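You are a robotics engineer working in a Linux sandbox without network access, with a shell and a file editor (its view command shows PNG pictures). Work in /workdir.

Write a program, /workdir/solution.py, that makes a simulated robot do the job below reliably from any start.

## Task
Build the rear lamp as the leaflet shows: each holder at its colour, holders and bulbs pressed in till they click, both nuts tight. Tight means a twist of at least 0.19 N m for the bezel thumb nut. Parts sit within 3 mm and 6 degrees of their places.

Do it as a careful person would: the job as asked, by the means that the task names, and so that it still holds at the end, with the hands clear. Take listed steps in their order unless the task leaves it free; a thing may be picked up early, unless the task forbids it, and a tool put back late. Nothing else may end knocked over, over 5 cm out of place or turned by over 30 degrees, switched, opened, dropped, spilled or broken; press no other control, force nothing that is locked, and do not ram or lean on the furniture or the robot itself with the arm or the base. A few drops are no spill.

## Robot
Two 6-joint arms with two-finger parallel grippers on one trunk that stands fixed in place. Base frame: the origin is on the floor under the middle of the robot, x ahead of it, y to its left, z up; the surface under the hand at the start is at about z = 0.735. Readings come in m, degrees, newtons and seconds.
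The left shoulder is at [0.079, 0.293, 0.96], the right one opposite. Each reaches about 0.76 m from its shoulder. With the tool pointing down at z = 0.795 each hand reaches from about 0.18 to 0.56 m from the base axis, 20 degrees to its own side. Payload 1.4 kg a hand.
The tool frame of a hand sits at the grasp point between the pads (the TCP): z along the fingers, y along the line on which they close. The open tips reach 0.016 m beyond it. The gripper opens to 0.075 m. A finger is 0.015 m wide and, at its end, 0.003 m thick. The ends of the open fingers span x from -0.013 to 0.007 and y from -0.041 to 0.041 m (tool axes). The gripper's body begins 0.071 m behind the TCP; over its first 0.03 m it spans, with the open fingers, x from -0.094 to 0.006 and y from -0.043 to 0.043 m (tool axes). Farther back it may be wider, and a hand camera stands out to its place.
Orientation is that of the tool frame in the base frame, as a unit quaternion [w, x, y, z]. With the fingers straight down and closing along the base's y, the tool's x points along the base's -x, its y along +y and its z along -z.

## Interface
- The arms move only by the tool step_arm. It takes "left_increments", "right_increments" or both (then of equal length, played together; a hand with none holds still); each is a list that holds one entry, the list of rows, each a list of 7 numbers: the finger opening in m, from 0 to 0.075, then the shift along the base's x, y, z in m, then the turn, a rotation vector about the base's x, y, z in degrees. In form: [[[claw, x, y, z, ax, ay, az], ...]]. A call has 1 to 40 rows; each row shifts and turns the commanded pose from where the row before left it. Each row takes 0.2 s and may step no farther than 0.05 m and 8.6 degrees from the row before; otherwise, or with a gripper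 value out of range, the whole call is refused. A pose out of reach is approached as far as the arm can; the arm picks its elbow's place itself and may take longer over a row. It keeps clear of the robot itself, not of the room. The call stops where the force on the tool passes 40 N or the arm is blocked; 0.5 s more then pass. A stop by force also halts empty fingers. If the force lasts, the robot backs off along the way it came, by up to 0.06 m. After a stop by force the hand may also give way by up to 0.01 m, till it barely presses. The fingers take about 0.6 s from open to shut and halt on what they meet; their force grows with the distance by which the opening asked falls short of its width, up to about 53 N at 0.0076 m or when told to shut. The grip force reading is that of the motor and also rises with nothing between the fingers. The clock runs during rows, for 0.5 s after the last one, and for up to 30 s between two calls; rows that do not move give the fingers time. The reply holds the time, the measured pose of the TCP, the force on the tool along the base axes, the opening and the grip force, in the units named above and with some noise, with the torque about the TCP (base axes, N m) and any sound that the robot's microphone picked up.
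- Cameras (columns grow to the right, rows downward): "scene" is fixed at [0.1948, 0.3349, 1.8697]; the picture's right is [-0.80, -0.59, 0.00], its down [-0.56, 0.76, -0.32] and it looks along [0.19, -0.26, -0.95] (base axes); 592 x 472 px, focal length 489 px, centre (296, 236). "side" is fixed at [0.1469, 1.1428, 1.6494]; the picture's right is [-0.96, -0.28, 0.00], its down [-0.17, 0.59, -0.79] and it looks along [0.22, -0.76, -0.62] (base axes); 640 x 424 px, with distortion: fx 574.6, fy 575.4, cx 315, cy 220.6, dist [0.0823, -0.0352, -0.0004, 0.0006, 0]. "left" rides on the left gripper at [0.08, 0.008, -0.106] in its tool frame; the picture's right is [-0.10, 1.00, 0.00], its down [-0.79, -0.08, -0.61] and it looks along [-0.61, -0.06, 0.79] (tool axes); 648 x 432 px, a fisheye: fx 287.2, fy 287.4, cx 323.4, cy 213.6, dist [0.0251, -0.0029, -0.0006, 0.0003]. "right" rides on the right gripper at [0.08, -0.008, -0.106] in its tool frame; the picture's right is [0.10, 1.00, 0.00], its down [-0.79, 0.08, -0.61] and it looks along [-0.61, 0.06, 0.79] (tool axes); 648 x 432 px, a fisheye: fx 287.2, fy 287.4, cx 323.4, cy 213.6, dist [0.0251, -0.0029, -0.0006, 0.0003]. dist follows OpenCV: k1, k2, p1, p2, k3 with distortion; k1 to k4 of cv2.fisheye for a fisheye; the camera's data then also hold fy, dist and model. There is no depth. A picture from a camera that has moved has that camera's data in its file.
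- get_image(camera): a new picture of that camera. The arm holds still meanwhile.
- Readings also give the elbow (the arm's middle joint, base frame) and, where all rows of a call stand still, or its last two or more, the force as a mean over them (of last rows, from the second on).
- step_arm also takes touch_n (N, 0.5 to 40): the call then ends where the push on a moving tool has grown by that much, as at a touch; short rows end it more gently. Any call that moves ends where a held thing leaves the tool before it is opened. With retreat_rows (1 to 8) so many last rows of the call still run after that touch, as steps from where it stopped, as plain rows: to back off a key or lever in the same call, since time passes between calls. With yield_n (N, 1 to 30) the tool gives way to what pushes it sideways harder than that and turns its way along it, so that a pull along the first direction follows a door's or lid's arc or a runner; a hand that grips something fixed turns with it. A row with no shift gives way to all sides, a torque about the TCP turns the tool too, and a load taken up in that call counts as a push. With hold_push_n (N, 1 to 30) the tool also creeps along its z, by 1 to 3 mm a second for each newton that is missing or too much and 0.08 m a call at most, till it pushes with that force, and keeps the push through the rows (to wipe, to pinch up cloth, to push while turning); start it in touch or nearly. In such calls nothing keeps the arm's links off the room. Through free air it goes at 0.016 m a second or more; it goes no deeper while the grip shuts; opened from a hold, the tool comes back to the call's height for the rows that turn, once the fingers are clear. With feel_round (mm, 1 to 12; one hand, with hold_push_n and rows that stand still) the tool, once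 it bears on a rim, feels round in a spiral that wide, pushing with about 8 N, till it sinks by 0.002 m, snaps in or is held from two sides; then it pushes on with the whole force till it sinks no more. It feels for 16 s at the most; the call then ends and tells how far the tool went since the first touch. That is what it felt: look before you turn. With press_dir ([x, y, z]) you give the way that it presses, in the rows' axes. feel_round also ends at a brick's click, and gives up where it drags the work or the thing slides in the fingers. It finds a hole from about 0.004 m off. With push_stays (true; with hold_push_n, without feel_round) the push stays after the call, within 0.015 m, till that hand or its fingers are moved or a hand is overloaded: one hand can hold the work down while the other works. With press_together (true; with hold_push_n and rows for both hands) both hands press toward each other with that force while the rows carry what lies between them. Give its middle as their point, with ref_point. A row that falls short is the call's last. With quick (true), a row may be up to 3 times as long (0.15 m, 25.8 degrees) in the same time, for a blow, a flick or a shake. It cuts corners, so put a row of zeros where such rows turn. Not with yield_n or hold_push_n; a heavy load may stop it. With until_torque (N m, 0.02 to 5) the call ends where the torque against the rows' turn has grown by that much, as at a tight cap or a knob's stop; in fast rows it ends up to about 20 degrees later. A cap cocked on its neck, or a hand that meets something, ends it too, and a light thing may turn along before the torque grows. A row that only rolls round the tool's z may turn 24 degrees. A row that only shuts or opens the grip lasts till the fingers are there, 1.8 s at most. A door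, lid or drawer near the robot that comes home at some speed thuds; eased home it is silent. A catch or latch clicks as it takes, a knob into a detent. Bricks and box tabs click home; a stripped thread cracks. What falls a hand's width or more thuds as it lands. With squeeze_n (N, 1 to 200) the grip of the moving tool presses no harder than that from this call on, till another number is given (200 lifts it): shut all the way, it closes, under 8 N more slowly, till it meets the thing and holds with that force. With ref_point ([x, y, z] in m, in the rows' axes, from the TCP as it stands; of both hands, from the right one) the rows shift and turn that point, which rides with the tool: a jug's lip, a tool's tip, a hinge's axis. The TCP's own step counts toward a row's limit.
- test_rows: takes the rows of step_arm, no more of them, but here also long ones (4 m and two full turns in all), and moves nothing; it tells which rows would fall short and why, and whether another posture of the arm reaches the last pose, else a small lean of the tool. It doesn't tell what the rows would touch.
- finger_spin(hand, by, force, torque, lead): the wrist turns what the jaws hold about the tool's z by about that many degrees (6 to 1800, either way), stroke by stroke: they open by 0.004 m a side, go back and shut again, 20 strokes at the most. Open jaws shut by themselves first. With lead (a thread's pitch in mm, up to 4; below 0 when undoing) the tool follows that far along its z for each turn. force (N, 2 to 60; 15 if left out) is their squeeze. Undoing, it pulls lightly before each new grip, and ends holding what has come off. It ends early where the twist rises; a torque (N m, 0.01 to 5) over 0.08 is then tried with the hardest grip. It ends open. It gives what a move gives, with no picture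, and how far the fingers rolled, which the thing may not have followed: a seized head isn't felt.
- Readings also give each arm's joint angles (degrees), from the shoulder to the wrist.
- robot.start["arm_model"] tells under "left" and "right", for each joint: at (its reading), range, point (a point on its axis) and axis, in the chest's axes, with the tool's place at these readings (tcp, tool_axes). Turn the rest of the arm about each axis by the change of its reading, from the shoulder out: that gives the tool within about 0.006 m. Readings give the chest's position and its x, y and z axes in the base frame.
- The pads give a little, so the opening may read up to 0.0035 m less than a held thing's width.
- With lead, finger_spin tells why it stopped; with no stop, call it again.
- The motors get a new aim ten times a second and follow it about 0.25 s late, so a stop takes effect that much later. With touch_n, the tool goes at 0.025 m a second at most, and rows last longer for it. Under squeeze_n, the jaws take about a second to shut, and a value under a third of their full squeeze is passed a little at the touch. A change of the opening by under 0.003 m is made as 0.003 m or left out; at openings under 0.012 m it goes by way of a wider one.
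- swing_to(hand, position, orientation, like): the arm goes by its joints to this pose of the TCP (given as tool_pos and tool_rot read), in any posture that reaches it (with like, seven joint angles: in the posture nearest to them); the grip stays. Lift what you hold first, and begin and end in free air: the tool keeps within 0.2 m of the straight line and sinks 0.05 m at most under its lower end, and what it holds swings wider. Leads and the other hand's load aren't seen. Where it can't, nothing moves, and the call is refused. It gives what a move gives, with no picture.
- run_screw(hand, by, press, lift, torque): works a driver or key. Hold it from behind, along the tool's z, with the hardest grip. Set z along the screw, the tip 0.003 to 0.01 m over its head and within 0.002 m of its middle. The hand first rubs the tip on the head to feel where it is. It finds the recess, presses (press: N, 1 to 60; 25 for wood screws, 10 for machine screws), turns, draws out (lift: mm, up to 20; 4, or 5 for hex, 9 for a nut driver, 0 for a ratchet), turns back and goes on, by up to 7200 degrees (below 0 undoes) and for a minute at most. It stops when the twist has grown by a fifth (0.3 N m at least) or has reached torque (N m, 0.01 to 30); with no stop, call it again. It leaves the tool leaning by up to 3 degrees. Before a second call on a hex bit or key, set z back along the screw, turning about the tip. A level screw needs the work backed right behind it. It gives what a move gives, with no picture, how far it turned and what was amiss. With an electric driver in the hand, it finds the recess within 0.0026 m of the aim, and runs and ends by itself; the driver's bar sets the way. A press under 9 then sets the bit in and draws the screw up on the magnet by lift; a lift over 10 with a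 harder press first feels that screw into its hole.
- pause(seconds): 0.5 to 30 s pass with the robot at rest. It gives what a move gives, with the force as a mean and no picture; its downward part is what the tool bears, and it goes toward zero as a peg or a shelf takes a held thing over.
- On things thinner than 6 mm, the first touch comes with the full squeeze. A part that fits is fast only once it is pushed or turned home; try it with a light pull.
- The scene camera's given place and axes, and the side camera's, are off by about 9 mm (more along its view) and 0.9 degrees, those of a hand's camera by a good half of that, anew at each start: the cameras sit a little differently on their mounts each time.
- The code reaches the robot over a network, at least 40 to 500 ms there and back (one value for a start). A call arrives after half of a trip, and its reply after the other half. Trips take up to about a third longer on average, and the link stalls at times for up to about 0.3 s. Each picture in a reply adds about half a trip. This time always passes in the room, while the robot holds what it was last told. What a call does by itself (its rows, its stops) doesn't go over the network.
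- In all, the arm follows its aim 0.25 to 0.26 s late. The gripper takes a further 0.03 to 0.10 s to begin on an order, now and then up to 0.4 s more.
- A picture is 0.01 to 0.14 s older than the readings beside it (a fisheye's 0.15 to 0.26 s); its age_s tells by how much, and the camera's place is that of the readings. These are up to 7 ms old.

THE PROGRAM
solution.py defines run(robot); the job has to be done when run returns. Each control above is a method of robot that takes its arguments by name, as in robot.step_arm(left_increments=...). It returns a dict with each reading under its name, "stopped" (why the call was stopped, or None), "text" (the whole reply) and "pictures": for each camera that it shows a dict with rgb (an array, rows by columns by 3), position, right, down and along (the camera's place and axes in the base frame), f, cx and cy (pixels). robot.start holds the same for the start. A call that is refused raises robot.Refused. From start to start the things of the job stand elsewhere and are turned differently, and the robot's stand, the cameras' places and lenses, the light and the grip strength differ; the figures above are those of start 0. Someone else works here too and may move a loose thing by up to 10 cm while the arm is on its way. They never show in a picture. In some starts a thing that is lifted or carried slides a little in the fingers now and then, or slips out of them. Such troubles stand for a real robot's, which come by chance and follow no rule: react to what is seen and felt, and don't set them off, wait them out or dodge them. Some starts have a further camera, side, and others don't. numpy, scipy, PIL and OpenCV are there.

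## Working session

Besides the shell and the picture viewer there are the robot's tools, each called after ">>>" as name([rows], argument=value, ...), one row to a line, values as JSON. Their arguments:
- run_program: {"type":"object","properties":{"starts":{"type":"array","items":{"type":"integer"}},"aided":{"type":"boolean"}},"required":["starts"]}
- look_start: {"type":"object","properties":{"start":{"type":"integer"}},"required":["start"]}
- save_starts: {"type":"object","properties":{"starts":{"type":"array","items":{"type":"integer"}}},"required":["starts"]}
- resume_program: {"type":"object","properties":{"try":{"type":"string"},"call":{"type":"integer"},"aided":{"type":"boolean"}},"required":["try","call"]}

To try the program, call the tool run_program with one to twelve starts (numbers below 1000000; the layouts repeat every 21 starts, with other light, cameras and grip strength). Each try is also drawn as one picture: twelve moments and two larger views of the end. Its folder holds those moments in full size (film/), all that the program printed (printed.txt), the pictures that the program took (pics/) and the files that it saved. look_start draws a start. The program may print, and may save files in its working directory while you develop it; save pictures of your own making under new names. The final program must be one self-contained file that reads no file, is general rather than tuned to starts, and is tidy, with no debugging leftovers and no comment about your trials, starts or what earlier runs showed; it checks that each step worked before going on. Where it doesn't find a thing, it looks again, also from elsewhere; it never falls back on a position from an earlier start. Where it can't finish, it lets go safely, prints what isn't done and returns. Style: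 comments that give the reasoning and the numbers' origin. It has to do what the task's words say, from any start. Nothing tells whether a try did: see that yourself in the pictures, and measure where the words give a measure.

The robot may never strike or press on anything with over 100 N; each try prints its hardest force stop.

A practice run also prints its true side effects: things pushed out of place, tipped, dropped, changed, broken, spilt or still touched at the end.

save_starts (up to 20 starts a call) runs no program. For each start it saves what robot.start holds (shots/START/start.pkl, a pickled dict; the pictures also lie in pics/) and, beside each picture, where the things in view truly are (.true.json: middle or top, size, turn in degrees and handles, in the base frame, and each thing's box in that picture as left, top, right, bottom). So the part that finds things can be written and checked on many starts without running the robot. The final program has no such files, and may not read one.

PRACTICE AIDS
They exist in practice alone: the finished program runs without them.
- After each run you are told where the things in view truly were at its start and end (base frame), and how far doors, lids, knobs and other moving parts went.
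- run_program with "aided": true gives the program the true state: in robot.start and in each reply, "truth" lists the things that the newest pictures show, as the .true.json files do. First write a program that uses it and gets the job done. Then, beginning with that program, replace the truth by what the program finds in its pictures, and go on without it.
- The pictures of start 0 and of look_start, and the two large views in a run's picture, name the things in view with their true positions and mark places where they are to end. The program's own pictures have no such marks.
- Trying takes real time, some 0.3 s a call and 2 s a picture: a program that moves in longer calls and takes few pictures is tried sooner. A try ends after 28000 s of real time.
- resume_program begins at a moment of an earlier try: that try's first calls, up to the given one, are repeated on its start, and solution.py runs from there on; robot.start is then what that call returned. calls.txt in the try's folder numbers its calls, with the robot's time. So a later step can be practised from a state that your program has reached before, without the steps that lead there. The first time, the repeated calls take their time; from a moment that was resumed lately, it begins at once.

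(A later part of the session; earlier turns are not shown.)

```bash
cd /workdir && sed -n 1,300p src/p9_job*
```

```text
# ----------------------------------------------------------------------------------------------
# The job
# ----------------------------------------------------------------------------------------------

SHOWS = 0.3                     # least share of a body's edges that a picture has to bear out
Step = namedtuple("Step", "sort x")
STEPS = ([Step(("holder", colour), x) for colour, x in SOCKETS.items()]             # in the leaflet's order
         + [Step(("cup", "grey"), x) for x in SOCKETS.values()]
         + [Step(("bulb", colour), x) for colour, x in zip(("amber", "clear", "clear", "clear"), SOCKETS.values())]
         + [Step(("lens", colour), x) for colour, x in zip(("amber", "red", "red", "clear"), SOCKETS.values())]
         + [Step(("bezel", "grey"), 0)] + [Step(("nut", "brass"), x) for x in STUDS])
END = Step(("check", "last"), 0)
CLICKING = ("holder", "bulb")
TIGHT = 0.19                    # N m, from the task
# Where a hole is tried: the pictures give it within about a millimetre, and it takes from as far.
SEEK = np.concatenate([turn(2, 2 * np.pi * (np.arange(n) + r) / n)[..., 0] * r * MM for r, n in ((0, 2), (1.3, 4), (2.5, 6))])


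class Load:
    """A body in a hand: its pose in the tool's frame as it was taken, and as it was last seen."""

    def __init__(self, body, grip, taken, lag):
        self.body, self.grip, self.taken, self.held = body, grip, taken, taken
        self.lag = lag                   # of the tool, before the load last touched anything

    @property
    def skin(self):
        return self.held.out(self.body.skin)

    def tool_for(self, place):
        return place @ self.held.inv()

    def fitted(self, view, guess, start):
        tool, body = view.tool, self.body
        body.pose = tool @ guess
        body.expect([1 * MM, 0.4 * MM, 1 * MM], [1 * DEG, 1.5 * DEG, 1 * DEG], tool.R).pose = tool @ start
        fit([view], [body], view_sd=FIXED, reaches=(3, 2))
        view.put(tool)
        return agreement([view], body)[0], tool.inv() @ body.pose

    def follow(self, view):
        """Finds the body between the fingers. The pads hold it on their middle plane, in which it
        may slide and turn. One camera hardly sees a slide along its line of sight, so there it is
        taken to have gone the way its weight pulls; and only a much better fit is believed."""
        body, tool, centre = self.body, view.tool, self.held.out(self.grip.hold.out([0, 0, TIP / 2]))
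        share, held = self.fitted(view, self.taken, self.held)
        slides, tries = np.arange(-3, 13, 0.75)[:, None] * MM * unit(-tool.R[2] * [1, 0, 1]), []
        for pitch in span(8 * DEG, 4 * DEG):
            turned = Pose(centre, turn(1, pitch)) @ Pose(-centre) @ self.held
            body.pose = tool @ turned
            score = support([view], body, slides @ tool.R.T) - 0.003 * np.linalg.norm(slides, axis=1) / MM - 0.008 * abs(pitch) / DEG
            tries.append((score.max(), turned.shifted(slides[score.argmax()])))
        start = max(tries, key=lambda t: t[0])[1]
        if np.linalg.norm(start.p - held.p) > 1.5 * MM:
            better, slid = self.fitted(view, start, start)
            log("SLID?", share, better, slid.minus(self.held) / s6)   #D
            if better > max(share + 0.15, 0.5):
                log("SLID")   #D
                share, held, self.taken = better, slid, start
        self.held, body.pose = held, tool @ held
        log("in hand", share, self.held.minus(self.taken) / s6, dbg.truth(body, tool))   #D
        return share


class Job(Bench):
    def __init__(self, robot):
        super().__init__(robot)
        self.loads = {}                  # by hand
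        self.placed = {}                 # what has gone into the lamp, by step

    # ---- handling --------------------------------------------------------------------------

    def lower(self, hand, goal, heights):
        """Comes down in steps, each of which makes up for what the last one missed."""
        for height in heights:
            self.rig.line(hand, goal.shifted(way_out(goal) * height * MM), 8 * MM if height > 10 else 4 * MM)
        log("   lowered", heights[-1], self.rig.tool(hand).minus(goal.shifted(way_out(goal) * heights[-1] * MM)) / s6, "lag", self.rig.lag(hand) / s6)   #D

    def rise(self, hand, height):
        """Goes up by this much, or as far as the arm reaches."""
        tool = self.rig.tool(hand)
        way = [pose for pose in between(tool, tool.shifted(way_out(tool) * height), 5 * MM) if self.arms[hand].slack(pose) > -2 * DEG]
        if way:
            self.rig.line(hand, way[-1], 6 * MM)

    def reach_for(self, body, grip, alone=True):
        """Brings the open fingers round a body, looking twice on the way that it is still there."""
        hand, goal = grip.hand, lambda: body.pose @ grip.hold
        self.travel(hand, goal().shifted(way_out(goal()) * 55 * MM), alone=alone)
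        self.rig.opening[hand] = grip.opening
        for heights in ((42,), (22,)):
            self.lower(hand, goal(), heights)
            if isinstance(body, Part):           # the furniture round it keeps a small part's edges from being mistaken
                bodies = [body.expect([1 * MM, 1 * MM, 0.3 * MM], [1 * DEG] * 3)]
                bodies += [piece.expect_level(0.3 * MM, 0.1 * DEG) for piece in self.furniture() if piece.distance(body.middle) < 0.06]
            else:
                bodies = [body.expect_level(2 * MM, 1 * DEG)]
            if self.sight(hand, bodies) < SHOWS:
                raise Trouble("the thing is no longer where it was")
        self.hover(hand, goal(), 11 * MM)
        self.lower(hand, goal(), (4, 0))
        if (self.rig.tool(hand).p - goal().p)[2] > 2 * MM:
            self.lower(hand, goal(), (0,))
        if (self.rig.tool(hand).p - goal().p)[2] > 3 * MM:
            raise Trouble("the hand has met something on its way down")

    def shut(self, body, grip, squeeze):
        hand = grip.hand
        self.rig.set_fingers(hand, 0, squeeze_n=squeeze)
        self.rig.set_fingers(hand, 0)
        log("shut", self.rig.width(hand) / MM, "of", grip.width / MM, self.rig.reply[hand + "_grasp_force"], self.rig.tool(hand).minus(body.pose @ grip.hold) / s6)   #D
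        self.loads[hand] = Load(body, grip, self.rig.tool(hand).inv() @ body.pose, self.rig.lag(hand))
        if not self.holds(hand):
            raise Trouble("the fingers did not get a proper hold")
        return self.loads[hand]

    def holds(self, hand):
        """The pads give by up to 3.5 mm (task sheet)."""
        return -5 * MM < self.rig.width(hand) - self.loads[hand].grip.width < 2.5 * MM

    def pick_up(self, body, grip, squeeze):
        self.reach_for(body, grip)
        load = self.shut(body, grip, squeeze)
        load.taken = load.held = load.taken.shifted(-EY * load.taken.out(grip.hold.p)[1])       # the pads centre it
        self.room.bodies.remove(body)
        self.rise(grip.hand, 45 * MM)
        self.check_load(grip.hand)
        return load

    def check_load(self, hand):
        view = self.rig.look(hand)
        shown = self.holds(hand) and self.loads[hand].follow(view) > 0.2
        snap("hand", view, [self.loads[hand].body], (), view.tool.out([0, 0, 0.01]), 90)   #D
        if not shown:
            raise Trouble("the thing has slipped in the fingers")
        return view

    def let_go(self, hand):
        """Opens as far as there is room, and leaves upward."""
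        rig, load = self.rig, self.loads.pop(hand)
        tool = rig.tool(hand)
        load.body.pose = tool @ load.held
        openings = np.minimum(load.grip.width + np.array([20 * MM, 14 * MM, LET_GO]), WIDE)
        rig.set_fingers(hand, next((w for w in openings if self.room.clearance(rig.arms[hand], stack([tool]), w, without=[load.body])[0] > 3 * MM), openings[-1]))
        if load.body not in self.room.bodies:
            self.room.bodies.append(load.body)
        self.rise(hand, 40 * MM)

    def set_down(self, hand, place):
        load = self.loads[hand]
        self.travel(hand, load.tool_for(place.shifted(EZ * 35 * MM)), load.skin)
        self.check_load(hand)
        self.lower(hand, load.tool_for(place), (15, 6, -1))
        self.let_go(hand)

    def recover(self):
        """Frees the hands after a step has gone wrong, and lifts them clear."""
        for hand in HANDS:
            load = self.loads.get(hand)
            if load and load.body in self.room.bodies:         # it has not been lifted, or it is in the lamp
                self.ease(hand)
                self.let_go(hand)
            elif load:
                self.rig.set_fingers(hand, 0)
                if self.rig.width(hand) > 4 * MM:
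                    self.rise(hand, 15 * MM)
                    self.lay_aside(hand)
                else:                                          # lost: it will be looked for straight below
                    body, pose = self.loads.pop(hand).body, self.rig.tool(hand) @ load.held
                    body.pose = pose.shifted(-EZ * (pose.out(body.skin)[:, 2].min() - TABLE))
                    self.room.bodies.append(body)
            if lowest(stack([self.rig.tool(hand)]), WIDE)[0] < OVER_PARTS:
                self.rise(hand, 30 * MM)

    def lay_aside(self, hand):
        """Sets whatever is in the hand down on bare table, just as it hangs."""
        load, arm, tool = self.loads[hand], self.arms[hand], self.rig.tool(hand)
        R = turn(2, SPINS) @ tool.R @ load.held.R
        lows = Pose(R=R).out(load.body.skin)[..., 2].min(1)
        places = Pose(free_spot(self.room, [arm]) - (R @ load.body.shape.middle) * [1, 1, 0] - EZ * lows[:, None], R)
        places = bezel_spots(self.room, [arm], self.bezel)[0] if load.body is self.bezel else places
        goals = load.tool_for(places)
        goals = goals.shifted(EZ * max(0, 1 * MM - lowest(goals, load.grip.width).min()))
        for k in np.argsort(self.room.strain(arm, goals.shifted(EZ * 3 * MM), load.grip.width))[:8]:
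            with suppress(NoWay):
                self.travel(hand, goals[k].shifted(EZ * 35 * MM), load.skin)
                self.lower(hand, goals[k], (15, 6, 1))
                break
        else:                            # with no way to such a place, straight down till it touches
            below = tool.shifted(-EZ * lowest(stack([tool]), load.grip.width, load.skin)[0])
            self.rig.play({hand: [self.rig.command_for(hand, pose) for pose in between(tool, below, 4 * MM)]}, touch_n=7)
        self.let_go(hand)

    # ---- the housing -----------------------------------------------------------------------

    def bring_housing(self):
        """Where it lies, the arms cannot press straight down on the sockets. Both hands carry it
        by its posts to the place between them that each reaches from end to end."""
        rig, housing, home = self.rig, self.housing, self.clear_home()
        posts = [self.post_grip(hand, home) for hand in HANDS]
        for grip in posts:
            self.reach_for(housing, grip, alone=grip is posts[0])
        loads = [self.shut(housing, grip, 200) for grip in posts]
        stops = [housing.pose, housing.pose.shifted(EZ * 55 * MM), home.shifted(EZ * 55 * MM), home.shifted(EZ * 8 * MM), home]
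        for start, goal, pace in zip(stops, stops[1:], (6 * MM, 12 * MM, 6 * MM, 2 * MM)):
            stopped = rig.play({load.grip.hand: [rig.command_for(load.grip.hand, load.tool_for(pose), load.lag)
                                                 for pose in between(start, goal, pace) + [goal]] for load in loads})
            log("carry", [rig.tool(l.grip.hand).minus(l.tool_for(goal))[:3] / MM for l in loads], [rig.width(h) for h in HANDS])   #D
            if stopped:                  # a hand has lost its hold: set the housing down where it is
                now = rig.tool(loads[0].grip.hand) @ loads[0].held
                home = flat(*now.p[:2], TABLE, now.yaw)
                rig.play({load.grip.hand: [rig.command_for(load.grip.hand, load.tool_for(pose), load.lag)
                                           for pose in between(now, home.shifted(EZ * 10 * MM), 4 * MM)] for load in loads})
                break
        for hand in HANDS:
            rig.set_fingers(hand, 40 * MM)
        self.loads, housing.pose = {}, home
        self.ride()
        for hand in HANDS:
            self.rise(hand, 65 * MM)

    def clear_home(self):
        """Chooses the place for the housing, and takes away any part that lies there."""
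        homes = [flat(x, y, TABLE, np.sign(self.housing.pose.yaw) * np.pi / 2) for x, y in grid([0.30, 0.29, 0.28, 0.31, 0.27], [0, -0.015, 0.015])]
        gap = lambda home, body: Body(HOUSING, home).distance(body.pose.out(body.skin)).min()
        free = [min(gap(home, body) for body in self.room.others(self.housing, *self.fitted())) for home in homes]
        home = homes[np.argmax(np.minimum(free, 30 * MM))]
        log("home", home.p, np.array(free) / MM)   #D
        for part in [part for part in self.loose() if gap(home, part) < 10 * MM]:
            self.clear_away(part)
        return home

    def post_grip(self, hand, home):
        housing, arm = self.housing, self.arms[hand]
        x = max(STUDS, key=lambda x: SIDE[hand] * housing.pose.out([x * MM, 0, 0])[1])
        holds = grips(np.array([x, 0, 37]) * MM, 9 * MM, span(50 * DEG, 10 * DEG) - housing.pose.yaw, span(40 * DEG, 5 * DEG))
        cost, opening = taking(self.room, arm, housing, holds, 18 * MM)
        k = np.argmin(cost + self.room.strain(arm, home @ holds, 30 * MM, [housing, *self.fitted()]))
        if not np.isfinite(cost[k]):
            raise Trouble("the housing's posts are out of reach")
        return Grip(hand, holds[k], 18 * MM, opening[k])

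    def inspect_lamp(self):
        """Makes sure that the housing is where both arms can work on it, and that the parts which
        only lie in it are still in their places."""
        views = self.find_plate(self.housing, 0.07)
        x, y, _ = self.housing.pose.p
        if not (0.255 < x < 0.33 and abs(y) < 0.05 and abs(self.housing.pose.R[0, 0]) < 0.2 or self.bezel.place):
            self.bring_housing()
            views = self.find_plate(self.housing, 0.07)
        steps = [step for step in STEPS if step in self.placed]
        for step in steps:
            if step.sort[0] == steps[-1].sort[0] and step.sort[0] not in CLICKING:
                self.check_seat(views, step)

    # ---- round parts -----------------------------------------------------------------------

    def take(self, part, seat, lay_price):
        """Picks a part up. Returns the hand, what it can do with the part in this grip, and where."""
        arms = list(self.arms.values())
        for _ in range(4):
            cost, grip = plan_grip(self.room, arms, part, seat, lay_price)
            neighbour = seat and in_the_way(self.room, arms, part, seat, lay_price, cost)
            if not neighbour:
                break
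            self.clear_away(neighbour)
        if grip is None:
            raise Trouble(f"the fingers cannot get at the {part}")
        load, arm = self.pick_up(part, grip, part.kind.squeeze), self.arms[grip.hand]
        grip.hold = load.held.inv()
        _, purpose, place = plan_place(self.room, arm, part, grip, seat, relay_spot(self.room, arms, arm, part, seat), lay_price, leeway=5 * DEG)
        log("purpose", purpose)   #D
        if purpose is None:
            raise Trouble(f"there is no place for the {part} in this grip")
        return grip.hand, purpose, place

    def clear_away(self, part):
        log("clearing away", part)   #D
        hand, _, place = self.take(self.find(part.sort, part.middle), None, 3)
        self.set_down(hand, place)

    def put_in(self, step, attempt):
        """Takes a part to its seat, by way of the table as often as it has to be gripped anew."""
        seat = flat(step.x * MM, 0, KINDS[step.sort[0]].seat)
        last, skip = self.housing.pose.out(seat.p), attempt // 2
        for lay_price in (7, 15, 30, 60):          # laying it down again and again would lead nowhere
            part = self.find(step.sort, last, skip)
            if part.stands_in(self.housing.pose @ seat):       # it has fallen in, or was left there half done
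                return self.make_fast(step, part, seat)
            hand, purpose, place = self.take(part, self.housing.pose @ seat, lay_price)
            if purpose in ("home", "loose"):
                return self.assemble(step, hand, self.housing.pose.inv() @ place, purpose == "loose")
            self.set_down(hand, place)
            last, skip = place.p, 0
        raise Trouble(f"the {part} does not come to lie so that it can be put in")

    def enter(self, step, body, place):
        """From now on the body counts as part of the lamp."""
        self.placed[step], body.place = body, place
        self.room.bodies = self.room.others(body) + [body]
```

```bash
cd /workdir && sed -n 300,600p src/p9_job*
```

```text
        self.room.bodies = self.room.others(body) + [body]
        self.ride()

    def strike_off(self, step):
        if step in self.placed:
            self.placed.pop(step).place = None

    def line_up(self, hand, place, entry):
        """Brings the load down over its place in the housing's frame, looking twice at both."""
        load = self.loads[hand]
        goal = lambda height: load.tool_for((self.housing.pose @ place).shifted(EZ * height))
        self.travel(hand, goal(entry + 31 * MM), load.skin)
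        for height in (entry + 16 * MM, entry + 7 * MM):
            self.lower(hand, goal(height), (0,))
            view = self.check_load(hand)
            lamp = Body(LAMP if load.body is self.bezel else HOUSING, self.housing.pose).expect_level(1.5 * MM, 0.5 * DEG)
            if self.sight(hand, [lamp], view, [load.body]) < SHOWS:
                raise Trouble("the housing is no longer where it was")
            self.housing.pose = lamp.pose
            self.ride()
        return goal(0)

    def assemble(self, step, hand, place, loosely):
        part, heard = self.loads[hand].body, self.rig.clicks
        kind, entry = part.kind, part.kind.entry - part.kind.seat
        goal = self.insert(hand, self.line_up(hand, place, entry), entry)
        if kind.name == "nut":
            self.slide_down(hand, goal)
        self.enter(step, part, place)
        if kind.name == "nut":
            self.screw(hand)
        elif kind.name in CLICKING and not loosely:
            self.press(hand, goal, heard)
        else:
            self.push(hand, goal.shifted(EZ * 3 * MM * loosely), 2.5)        # a bulb stands 3 mm high till it clicks
            self.ease(hand)
        self.let_go(hand)
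        if kind.name not in CLICKING:
            self.check_seat([self.look_at_lamp(hand)], step)
        elif self.rig.clicks == heard:
            part.pose = (self.housing.pose @ place).shifted(EZ * max(part.pose.p[2] - TABLE - kind.seat, 3 * MM))
            self.make_fast(step, part, place)

    def make_fast(self, step, part, seat):
        """Finishes with a part that stands in its seat: an upright grip presses or screws it home."""
        kind, heard, height = part.kind, self.rig.clicks, max(part.pose.p[2] - TABLE - part.kind.seat, 0)
        self.enter(step, part, seat.shifted(EZ * height))
        if kind.name in (*CLICKING, "nut"):
            holds = grips(EZ * kind.grips[0], kind.bite, SPINS, [0])
            arms = [arm for arm in self.arms.values() if can_finish(arm, kind, part.pose)]
            cost, opening, hand = min([(*taking(self.room, arm, part, holds, kind.width), arm.hand) for arm in arms], key=lambda o: o[0].min())
            grip = Grip(hand, holds[cost.argmin()], kind.width, opening[cost.argmin()], True)
            self.reach_for(part, grip)
            self.shut(part, grip, kind.squeeze)
            if kind.name == "nut":
                self.screw(hand)
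            else:
                self.press(hand, self.rig.tool(hand).shifted(-EZ * height), heard)
                if self.rig.clicks == heard and height > 1.2 * MM:          # else it had clicked before
                    raise Trouble(f"the {part} does not click")
            self.let_go(hand)
        self.enter(step, part, seat)

    def look_at_lamp(self, hand):
        view = self.rig.look(hand)
        self.sight(hand, [self.housing.expect_level(1.5 * MM, 0.5 * DEG)], view)
        return view

    def check_seat(self, views, step):
        """Measures how a part sits, against limits a little inside the task's 3 mm and 6 degrees."""
        body, shifts = self.placed[step], span(12 * MM, 0.75 * MM)[:, None] * EZ
        if step.sort[0] == "nut" and dbg.short(): return   #D
        body.pose = body.pose.shifted(shifts[support(views, body, shifts, self.room.bodies).argmax()])
        body.expect([0.7 * MM, 0.7 * MM, 3 * MM], [3 * DEG] * 3)
        fit(views, [body, self.housing.expect_level(0.5 * MM, 0.2 * DEG)], self.room.bodies, (3, 2))
        off, share = body.pose.minus(self.housing.pose @ body.place), agreement(views, body, self.room.bodies)[0]
        log("SEAT", *step, off / s6, share)   #D
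        snap("seat", views[0], [body], self.room.bodies, body.middle, 70 if body is not self.bezel else 200)   #D
        if share < SHOWS or np.linalg.norm(off[:3]) > 2.5 * MM or np.linalg.norm(off[3:5]) > 5 * DEG:
            self.strike_off(step)
            raise Trouble(f"the {step.sort[0]} does not sit right")
        self.ride()

    def push(self, hand, goal, newtons):
        """Leads the load to where it is with the tool at this pose, and on with this force."""
        load = self.loads[hand]
        stopped = self.rig.push(hand, goal, load.lag, newtons, (goal @ load.held).out(load.body.shape.middle))
        log("   push", ((goal @ load.held).p[2] - TABLE) / MM, newtons, "->", (self.rig.tool(hand) @ load.held).minus(goal @ load.held) / s6, self.rig.force(hand), stopped or "")   #D
        return stopped

    def ease(self, hand):
        """Takes the force off, or the hand would spring down as it opens."""
        self.push(hand, self.rig.tool(hand), 0)

    def insert(self, hand, goal, entry):
        """Feels for the way in, `entry` above the seat. Returns the goal as it has been felt."""
        rig, load = self.rig, self.loads[hand]
        for offset in SEEK:
            target = goal.shifted(offset)
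            self.hover(hand, target, entry + 2.5 * MM)
            load.lag = rig.lag(hand)
            self.push(hand, target.shifted(EZ * (entry - 2 * MM)), 0)
            self.push(hand, target.shifted(EZ * max(entry - 7 * MM, 0)), 9 if load.body.kind.name == "holder" else 2)
            if (rig.tool(hand).p - goal.p)[2] < entry - 3 * MM:
                return goal.shifted((rig.tool(hand).p - goal.p) * [0.5, 0.5, 0] + offset / 2)
            self.push(hand, target.shifted(EZ * (entry + 6 * MM)), 0)
        raise Trouble(f"the {load.body} does not go in")

    def press(self, hand, goal, heard):
        """Presses harder and harder till there is a click beyond those heard; push fits take up to
        25 N (task sheet)."""
        for newtons in (10, 15, 20, 25, 30, 35):
            if self.push(hand, goal, newtons) or self.rig.clicks > heard:
                break
        self.ease(hand)

    def hover(self, hand, goal, height):
        """Each move ends about 0.7 mm off by chance, so it is repeated till it has come out well."""
        for above in (2, 1, 0.5, 0, 0):
            self.rig.line(hand, goal.shifted(EZ * (height + above * MM)), 3 * MM)
            off = self.rig.tool(hand).p - goal.p - EZ * height
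            if np.linalg.norm(off[:2]) < 0.7 * MM and off[2] < 2 * MM:
                break
        log("   hover", above, off / MM)   #D

    # ---- the nuts --------------------------------------------------------------------------

    def slide_down(self, hand, goal):
        """A nut slides down its stud as far as the thread, 5 mm over its seat."""
        for height in (10, 4):
            self.push(hand, goal.shifted(EZ * height * MM), 2)
        if (self.rig.tool(hand).p - goal.p)[2] > 8 * MM:
            self.push(hand, goal.shifted(EZ * 20 * MM), 0)
            raise Trouble("the nut does not slide down its stud")
        self.ease(hand)

    def screw(self, hand):
        """The thread takes about six turns. They are made in strokes of half a turn, with the
        fingers opening only a little in between, since a lens stands 35 mm from the stud."""
        rig, load = self.rig, self.loads[hand]
        kind, centre = load.body.kind, (rig.tool(hand) @ load.held).p
        stroke = stroke_round(self.arms[hand], kind, np.r_[centre[:2], TABLE + kind.seat + 1.5 * MM])
        reached = lambda: np.argmin([np.linalg.norm(pose.minus(rig.tool(hand))[3:]) for pose in stroke])
        for _ in range(24):
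            rig.opening[hand] = NUT_OPENING
            back = [rig.command_for(hand, pose) for pose in stroke[reached()::-1]]
            rig.run({hand: [rig.aim[hand]] * 2 + back + back[-1:]})
            rig.line(hand, stroke[0], 3 * MM)
            if self.twist(hand, stroke) and self.tighten(hand):
                return
            if dbg.short(): return   #D
        raise Trouble("the nut does not get tight")

    def twist(self, hand, poses):
        """One stroke with the hardest grip, bearing down a little. Returns whether the nut has begun
        to resist. The twist is not watched in the first rows, where the joint's friction reverses."""
        rig = self.rig
        path = [rig.command_for(hand, pose.shifted(-EZ * 2 * MM)) for pose in poses]
        rig.opening[hand] = 0.0
        rig.run({hand: [rig.aim[hand]] * 3 + path[:3]}, squeeze_n=200)
        log("   regrip", rig.width(hand) / MM, rig.tool(hand).minus(poses[2]) / s6, rig.twist(hand))   #D
        if not self.holds(hand):
            raise Trouble("the nut is no longer between the fingers")
        resists = rig.twist(hand) > 0.18 or rig.play({hand: path[3:] + path[-1:]}, until_torque=0.15) or rig.twist(hand) > 0.18
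        log("   twist", rig.tool(hand).minus(poses[-1]) / s6, rig.reply[hand + "_ft_torque"], rig.force(hand), rig.reply["t"])   #D
        return resists

    def tighten(self, hand):
        """Turns on in small steps till the twist reads twice what the task asks. The wrist's own
        friction accounts for up to 0.1 N m of that, and the fingers slip at about 0.5 N m."""
        rig = self.rig
        start, lag, twists = rig.tool(hand), rig.lag(hand) * [1, 1, 1, 1, 1, 0], [0.0]
        for angle in np.arange(3, 31, 3) * DEG:
            pose = start.nudged(np.r_[-EZ * MM, -EZ * angle])
            if self.arms[hand].slack(pose) < 0 or min(twists[-2:]) > 2 * TIGHT:
                break
            rig.run({hand: [rig.command_for(hand, pose, lag)] * 3})
            twists.append(rig.twist(hand))
        log("   tighten", twists)   #D
        self.ease(hand)
        return min(twists[-2:]) > TIGHT + 0.11

    # ---- the bezel -------------------------------------------------------------------------

    def put_on_bezel(self, step):
        """On the lamp the lenses fill its holes, so it has to be held across its width. An arm can
        do that only near by: from the rest it is first fetched by its middle web."""
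        bezel, arms = self.bezel, self.arms.values()
        for _ in range(2):
            self.find_plate(bezel, 0.1, (0, BOARD_TOP, BEZEL_LIES, POST_TOP, STUD_TOP))
            places = self.housing.pose @ flat(0, 0, POST_TOP * MM) @ Pose(np.zeros((2, 3)), turn(2, [0, np.pi]))
            cost, grip, place = plan_carry(self.room, arms, bezel, ACROSS_BEZEL, 66 * MM, places)
            log("across", cost)   #D
            if np.linalg.norm(bezel.pose.p - places.p[0]) < 2.5 * MM:          # it has fallen into its seat
                return self.enter(step, bezel, self.housing.pose.inv() @ bezel.pose)
            if cost < 8:
                self.pick_up(bezel, grip, 200)
                return self.lay_bezel(step, grip.hand, self.housing.pose.inv() @ place)
            cost, grip, place = plan_carry(self.room, arms, bezel, BY_WEB, 18 * MM, *bezel_spots(self.room, arms, bezel))
            log("web", cost, place and place.p, place and place.yaw / DEG)   #D
            if grip is None:
                break
            self.pick_up(bezel, grip, 200)
            self.set_down(grip.hand, place)
            dbg.keep(self, "bezel staged")   #D
        raise Trouble("the bezel cannot be gripped")

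    def lay_bezel(self, step, hand, place):
        """The studs have 0.75 mm of play in their holes, too little to hit every time. So the bezel
        rests lightly on them and is stirred in widening circles till both its ends have sunk."""
        rig, load, entry = self.rig, self.loads[hand], (STUD_TOP - POST_TOP) * MM
        goal = self.line_up(hand, place, entry)
        self.hover(hand, goal, entry + 3 * MM)
        load.lag = rig.lag(hand)
        self.push(hand, goal.shifted(EZ * (entry - 2 * MM)), 0)
        if not any(self.stir(hand, goal, entry - 9 * MM, radius * MM) < entry - 4.5 * MM for radius in (0, 2, 3, 4, 5)):
            self.push(hand, goal.shifted(EZ * (entry + 10 * MM)), 0)
            raise Trouble("the bezel does not go over the studs")
        felt = goal.nudged(rig.tool(hand).minus(goal) * [1, 1, 0, 0, 0, 1])
        self.enter(step, self.bezel, place)
        for height in (10, 2, -3):
            self.stir(hand, felt, height * MM, 1.5 * MM)
        self.ease(hand)
        self.let_go(hand)
        self.check_seat([self.look_at_lamp(hand)], step)

    def stir(self, hand, goal, height, radius):
        """Two circles at this height over the goal, in which the bezel also swings its ends by about
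        as much. Returns how high its higher end is then."""
        rig, load = self.rig, self.loads[hand]
        steps = [np.r_[radius * np.cos(a), radius * np.sin(a), height, 0, 0, 5 * radius * np.sin(2.5 * a)]
                 for a in np.arange(24 if radius else 1) * np.pi / 6] + [np.r_[0, 0, height, 0, 0, 0]] * 2
        rig.run({hand: [rig.command_for(hand, goal.nudged(step), load.lag) for step in steps]})
        holes = np.outer(STUDS, EX) * MM
        log("   stir", height / MM, radius / MM, ((rig.tool(hand) @ load.held).out(holes) - (goal @ load.held).out(holes)) / MM @ EZ)   #D
        return ((rig.tool(hand) @ load.held).out(holes) - (goal @ load.held).out(holes))[:, 2].max()

    # ---- all of it -------------------------------------------------------------------------

    def undone(self):
        return [step for step in STEPS if step not in self.placed] + [END]

    def work(self):
        """Goes through the steps. The lamp is inspected before each new layer and at the end; after a
        mishap the hands are freed, and both the lamp and the place of the mishap are looked at anew."""
        setbacks, inspected, mishaps = Counter(), None, []
        while True:
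            step = self.undone()[0]
            try:
                self.recover()
                if not self.room.bodies:
                    self.survey()
                    dbg.keep(self, "surveyed")   #D
                elif inspected != step.sort[0]:
                    self.inspect_lamp()
                    inspected = step.sort[0]
                elif mishaps:
                    self.search(mishaps.pop(), 0.11)
                elif step is END:
                    return
                else:
                    dbg.keep(self, f"{STEPS.index(step)} {step.sort} t={self.rig.reply['t']} {dbg.clock()}")   #D
                    self.put_on_bezel(step) if step.sort[0] == "bezel" else self.put_in(step, setbacks[step])
                    self.room.shunned = []
                    dbg.monitor(self)   #D
            except (Trouble, ValueError) as trouble:           # ValueError: a picture gave nothing to fit
                log("TROUBLE", trouble); dbg.trace(trouble); dbg.monitor(self)   #D
                self.strike_off(step)
                setbacks[step] += 3 if isinstance(trouble, Missing) else 1
                if setbacks[step] >= 7:
                    raise Trouble(trouble)
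                tools = [self.rig.tool(hand) for hand in HANDS if hand not in self.parked]
                inspected, mishaps = None, [tool.p for tool in tools[:1]]
                self.room.shunned += tools

    def withdraw(self):
        """Sets down whatever is held and takes both hands away, as far as that can be done."""
        for move in (self.recover, lambda: self.park("left"), lambda: self.park("right")) * 2:
            try:
                move()
            except (Trouble, ValueError) as trouble:
                print("While withdrawing:", trouble)


def run(robot):
    job = Job(robot)
    job = dbg.resume(job, robot)   #D
    if dbg.experiment(job, globals()): return   #D
    try:
        job.work()
        print("The lamp is built.")
    except Trouble as trouble:
        print(f"Stopped, because {trouble}. Not done:", ", ".join(" ".join(sort[::-1]) for sort, _ in job.undone()))
    job.withdraw()
    dbg.finish(job)   #D
```

```bash
cd /workdir && cat src/p4_parts*
```

```text
# ----------------------------------------------------------------------------------------------
# The lamp's parts and the furniture of the job. All sizes were measured from hand-camera
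# pictures; each frame has its origin on the underside, in the middle.
# ----------------------------------------------------------------------------------------------

SOCKETS = {"orange": -102, "red": -34, "blue": 34, "white": 102}      # along the housing
STUDS = (-162, 162)
DECK, POST_TOP, STUD_TOP = 20, 49, 77
BOARD_TOP = 9
RAILS = ((-52, 20), (0, 23))                                          # across the rack, and top
RACK_HOLES = (-114, -38, 38, 114)

HOUSING = Shape(
    [Box((-180, 180), (-48, 48), (0, DECK - 0.5))]
    + [Rod(r, (DECK - 1, top), x) for x in STUDS for r, top in ((9, POST_TOP), (3, STUD_TOP))],
    [Bevel(a, b, DECK, 1) for a, b in sides(corners((-180, 180), (-48, 48)))]
    + [Circle(r, DECK, x) for x in SOCKETS.values() for r in (16.9, 9.5)]
    + [line for x in SOCKETS.values() for line in outline(corners((x - 26, x + 26), (-45, -33)), DECK)]
    + [Wall((r, low), (r, top), x) for x in STUDS for r, low, top in ((9, DECK, POST_TOP), (2.9, POST_TOP, STUD_TOP))]
    + [Circle(9, DECK, x) for x in STUDS],
    holes=[Rod(9, (8, 30), x) for x in SOCKETS.values()], grey=True)

# With the bezel in the hand, little but the lenses' tops shows of the lamp.
LAMP = Shape(HOUSING.solids, HOUSING.edges + [Circle(24.45, 77.3, x) for x in SOCKETS.values()])

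BOARD = Shape([Box((-149, 149), (-87.5, 87.5), (0, BOARD_TOP))],
              outline(corners((-149, 149), (-87.5, 87.5)), BOARD_TOP, 6))

RACK = Shape(
    [Box((-149.5, 149.5), (-79.5, 79.5), (0, BOARD_TOP))]
    + [Box((-140, 140), (y - 13.75, y + 13.75), (0, top)) for y, top in RAILS]
    + [Rod(2, (0, 17), x, 46) for x in (-38, 38)],
    outline(corners((-149.5, 149.5), (-79.5, 79.5)), BOARD_TOP, 6)
    + [line for y, top in RAILS for line in outline(corners((-140, 140), (y - 13.75, y + 13.75)), top, 8)]
    + [Circle(8.9, top, x, y) for x in RACK_HOLES for y, top in RAILS],
    holes=[Rod(8.9, (BOARD_TOP, 40), x, y) for x in RACK_HOLES for y, _ in RAILS])

BEZEL = Shape(
    [Box((-132, 132), (-33, 33), (0, 5)), Box((-176, 176), (-14, 14), (0, 5))],
    outline(corners((-132, 132), (-33, 33)), 5, 5)
    + [Line([side * a, b, 5], [side * c, d, 5]) for side in (-1, 1)
       for a, b, c, d in ((134, -14, 176, -14), (176, -14, 176, 14), (176, 14, 134, 14))]
    + [Circle(26.4, 5, x) for x in SOCKETS.values()] + [Circle(3.75, 5, x) for x in STUDS],
    holes=[Rod(26.4, (-9, 14), x) for x in SOCKETS.values()] + [Rod(3.75, (-9, 14), x) for x in STUDS], grey=True)

BEZEL_LIES = 24                                                       # on its rest, over the table
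REST = Shape([Box((-111, 111), (-32, 32), (0, 6))] + [Box((x - 6, x + 6), (-32, 32), (0, BEZEL_LIES)) for x in (-68, 68)],
             outline(corners((-111, 111), (-32, 32)), 6))

LEANING = turn(0, -29 * DEG)                                          # the leaflet, an A3 sheet on an easel
LEAFLET = Shape([Box((-215, 215), (-2, 6), (0, 300), LEANING), Box((-215, 215), (0, 185), (0, 3))],
                [Line([x, 0, 0], LEANING @ [x, 0, 297]) for x in (-215, 215)], grey=True)

HOLDER = Shape(
    [Turned([(0, 0), (7.85, 0), (7.85, 10.2), (11.35, 10.2), (11.35, 30), (8.6, 30), (8.6, 15), (0, 15)])],
    [Circle(7.55, 0.3), Wall((7.85, 0), (7.85, 10.2)), Circle(11.35, 10.2), Wall((11.35, 10.2), (11.35, 30)),
     Circle(11.35, 30), Circle(8.6, 30)])

GLOBE = [(12.15 * np.cos(a), 34.8 + 12.15 * np.sin(a)) for a in np.linspace(-22, 90, 9) * DEG]
BULB = Shape(
    [Turned([(0, 1.7), (7.45, 1.7), (7.45, 18), *GLOBE])],
    [Circle(7.45, 1.7), Wall((7.45, 1.7), (7.45, 18)), Circle(7.45, 18), Wall((7.4, 20), GLOBE[0]), Ball(12.15, 34.8, GLOBE[0][1])])

CUP = Shape(
    [Turned([(12, 0), (25.2, 0), (25.2, 26), (22.9, 26), (19, 13), (12, 6)])],
    [Circle(25.2, 0.3), Wall((25.2, 0), (25.2, 26)), Circle(25.2, 25.7), Circle(22.9, 26), Circle(12, 6)])

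LENS = Shape(
    [Turned([(0, 0), (28.9, 0), (28.9, 8.6), (25.7, 8.6), (25, 37.3), (0, 37.3)])],
    [Circle(28.9, 0), Circle(28.9, 8.6), Wall((28.9, 0), (28.9, 8.6)), Wall((25.7, 8.6), (25.05, 36.2)), Circle(24.45, 37.2)])

NUT = Shape(
    [Turned([(2.8, 0), (7, 0), (7, 6), (12, 6), (12, 17), (2.8, 17)])],
    [Circle(7, 0), Wall((7, 0), (7, 6)), Circle(12, 6), Wall((12, 6), (12, 17)), Circle(12, 17), Circle(2.8, 17)])


def directions(step):
    """Frames whose z axes cover the sphere, about `step` apart."""
    tilts = np.linspace(0, np.pi, int(round(np.pi / step)) + 1)
    pairs = np.concatenate([grid([t], np.linspace(0, 2 * np.pi, max(1, int(2 * np.pi * np.sin(t) / step)), endpoint=False))
                            for t in tilts])
    return turn(2, pairs[:, 1]) @ turn(1, pairs[:, 0])


class Kind:
    """A kind of round part. It is held by its axis at the first height in `grips` (the others
    serve only to move it to a better place), with the fingertips `bite` beyond that point.
    Going into the lamp it could first touch with its origin at height `entry`, and ends at `seat`.
    `lies` is its axis's tilt when it rests on its side."""

    def __init__(self, name, shape, grips, bite, squeeze, entry, seat, lies):
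        self.name, self.shape, self.squeeze, self.lies = name, shape, squeeze, lies * DEG
        self.grips, self.bite, self.entry, self.seat = np.array(grips) * MM, bite * MM, entry * MM, seat * MM
        section = shape.solids[0].section
        self.width, self.length = self.width_at(self.grips[0]), np.ptp(section[:, 1])
        self.middle = EZ * (section[:, 1].min() + self.length / 2)
        rings = [ring for a, b in sides(list(section)) for ring in np.linspace(a, b, int(np.linalg.norm(b - a) / (7 * MM)) + 2)[:-1]]
        self.skin = np.concatenate([turn(2, np.arange(12) * np.pi / 6)[..., 0] * r + EZ * z for r, z in rings if r > 0])
        cells = grid(*[span(0.03, self.width / 7)] * 3) + self.middle
        heights = self.middle[2] + np.linspace(-0.42, 0.42, 20) * self.length
        width = np.interp(cells[:, 2], heights, [self.width_at(z) for z in heights], 0, 0)
        self.core = self.thinned(cells[np.hypot(cells[:, 0], cells[:, 1]) < 0.425 * width], 32)
        self.outlines = np.array([self.outline(tilt) for tilt in np.linspace(0, np.pi, 37)])

    def width_at(self, height):
        return 2 * float(0.05 - self.shape.distance(np.array([0.05, 0, height])))

    @staticmethod
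    def thinned(rows, n):
        return rows[np.linspace(0, len(rows) - 1, n).astype(int)]

    def outline(self, tilt):
        """The edges that show from this angle off the axis, at a usual distance."""
        eye = self.middle + 0.2 * turn(1, tilt)[:, 2]
        points, tangents, _ = self.shape.seen_from(eye)
        return self.thinned(np.c_[points, tangents][~Body(self.shape, Pose()).hides(points, eye)], 56)


# A holder needs the full squeeze for its press; glass and thin walls get about half of it.
KINDS = {kind.name: kind for kind in (
    Kind("holder", HOLDER, grips=(21, 27, 14), bite=6.5, squeeze=200, entry=DECK, seat=10, lies=90),
    Kind("cup", CUP, grips=(17, 9), bite=7.5, squeeze=25, entry=40, seat=DECK, lies=90),
    Kind("bulb", BULB, grips=(34.8, 11), bite=7.5, squeeze=30, entry=38.3, seat=24.5, lies=81),
    Kind("lens", LENS, grips=(26, 4.3), bite=7.5, squeeze=25, entry=46, seat=40, lies=97),
    Kind("nut", NUT, grips=(11.5,), bite=4.5, squeeze=30, entry=STUD_TOP, seat=54, lies=90))}

STOCK = {("lens", "amber"): 1, ("lens", "red"): 2, ("lens", "clear"): 1, ("cup", "grey"): 4,
         **{("holder", colour): 1 for colour in SOCKETS}, ("nut", "brass"): 2, ("bulb", "amber"): 1, ("bulb", "clear"): 3}


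class Part(Body):
    def __init__(self, sort, pose):
        self.sort, self.kind = sort, KINDS[sort[0]]
        super().__init__(self.kind.shape, pose)
        self.skin = self.kind.skin

    def crowds(self, other):
        """Whether the two are too near each other to be both there. Only in the lamp do parts stack."""
        stacked = other.place and other.kind.seat < self.kind.seat
        return not stacked and np.linalg.norm((self.middle - other.middle)[:2]) < 0.4 * (self.kind.width + other.kind.width)

    def stands_in(self, seat):
        """Whether it is in this seat, with at most a press or some turns still to be given."""
        x, y, z = seat.into(self.pose.p) / MM
        height, tilt = {"holder": (11, 10), "bulb": (5, 10), "nut": (9, 10)}.get(self.kind.name, (2.5, 4))
        return np.hypot(x, y) < 2.5 and z < height and angle_between(self.pose.axis, EZ) < tilt * DEG

    def __str__(self):
        return " ".join(self.sort[::-1])
```

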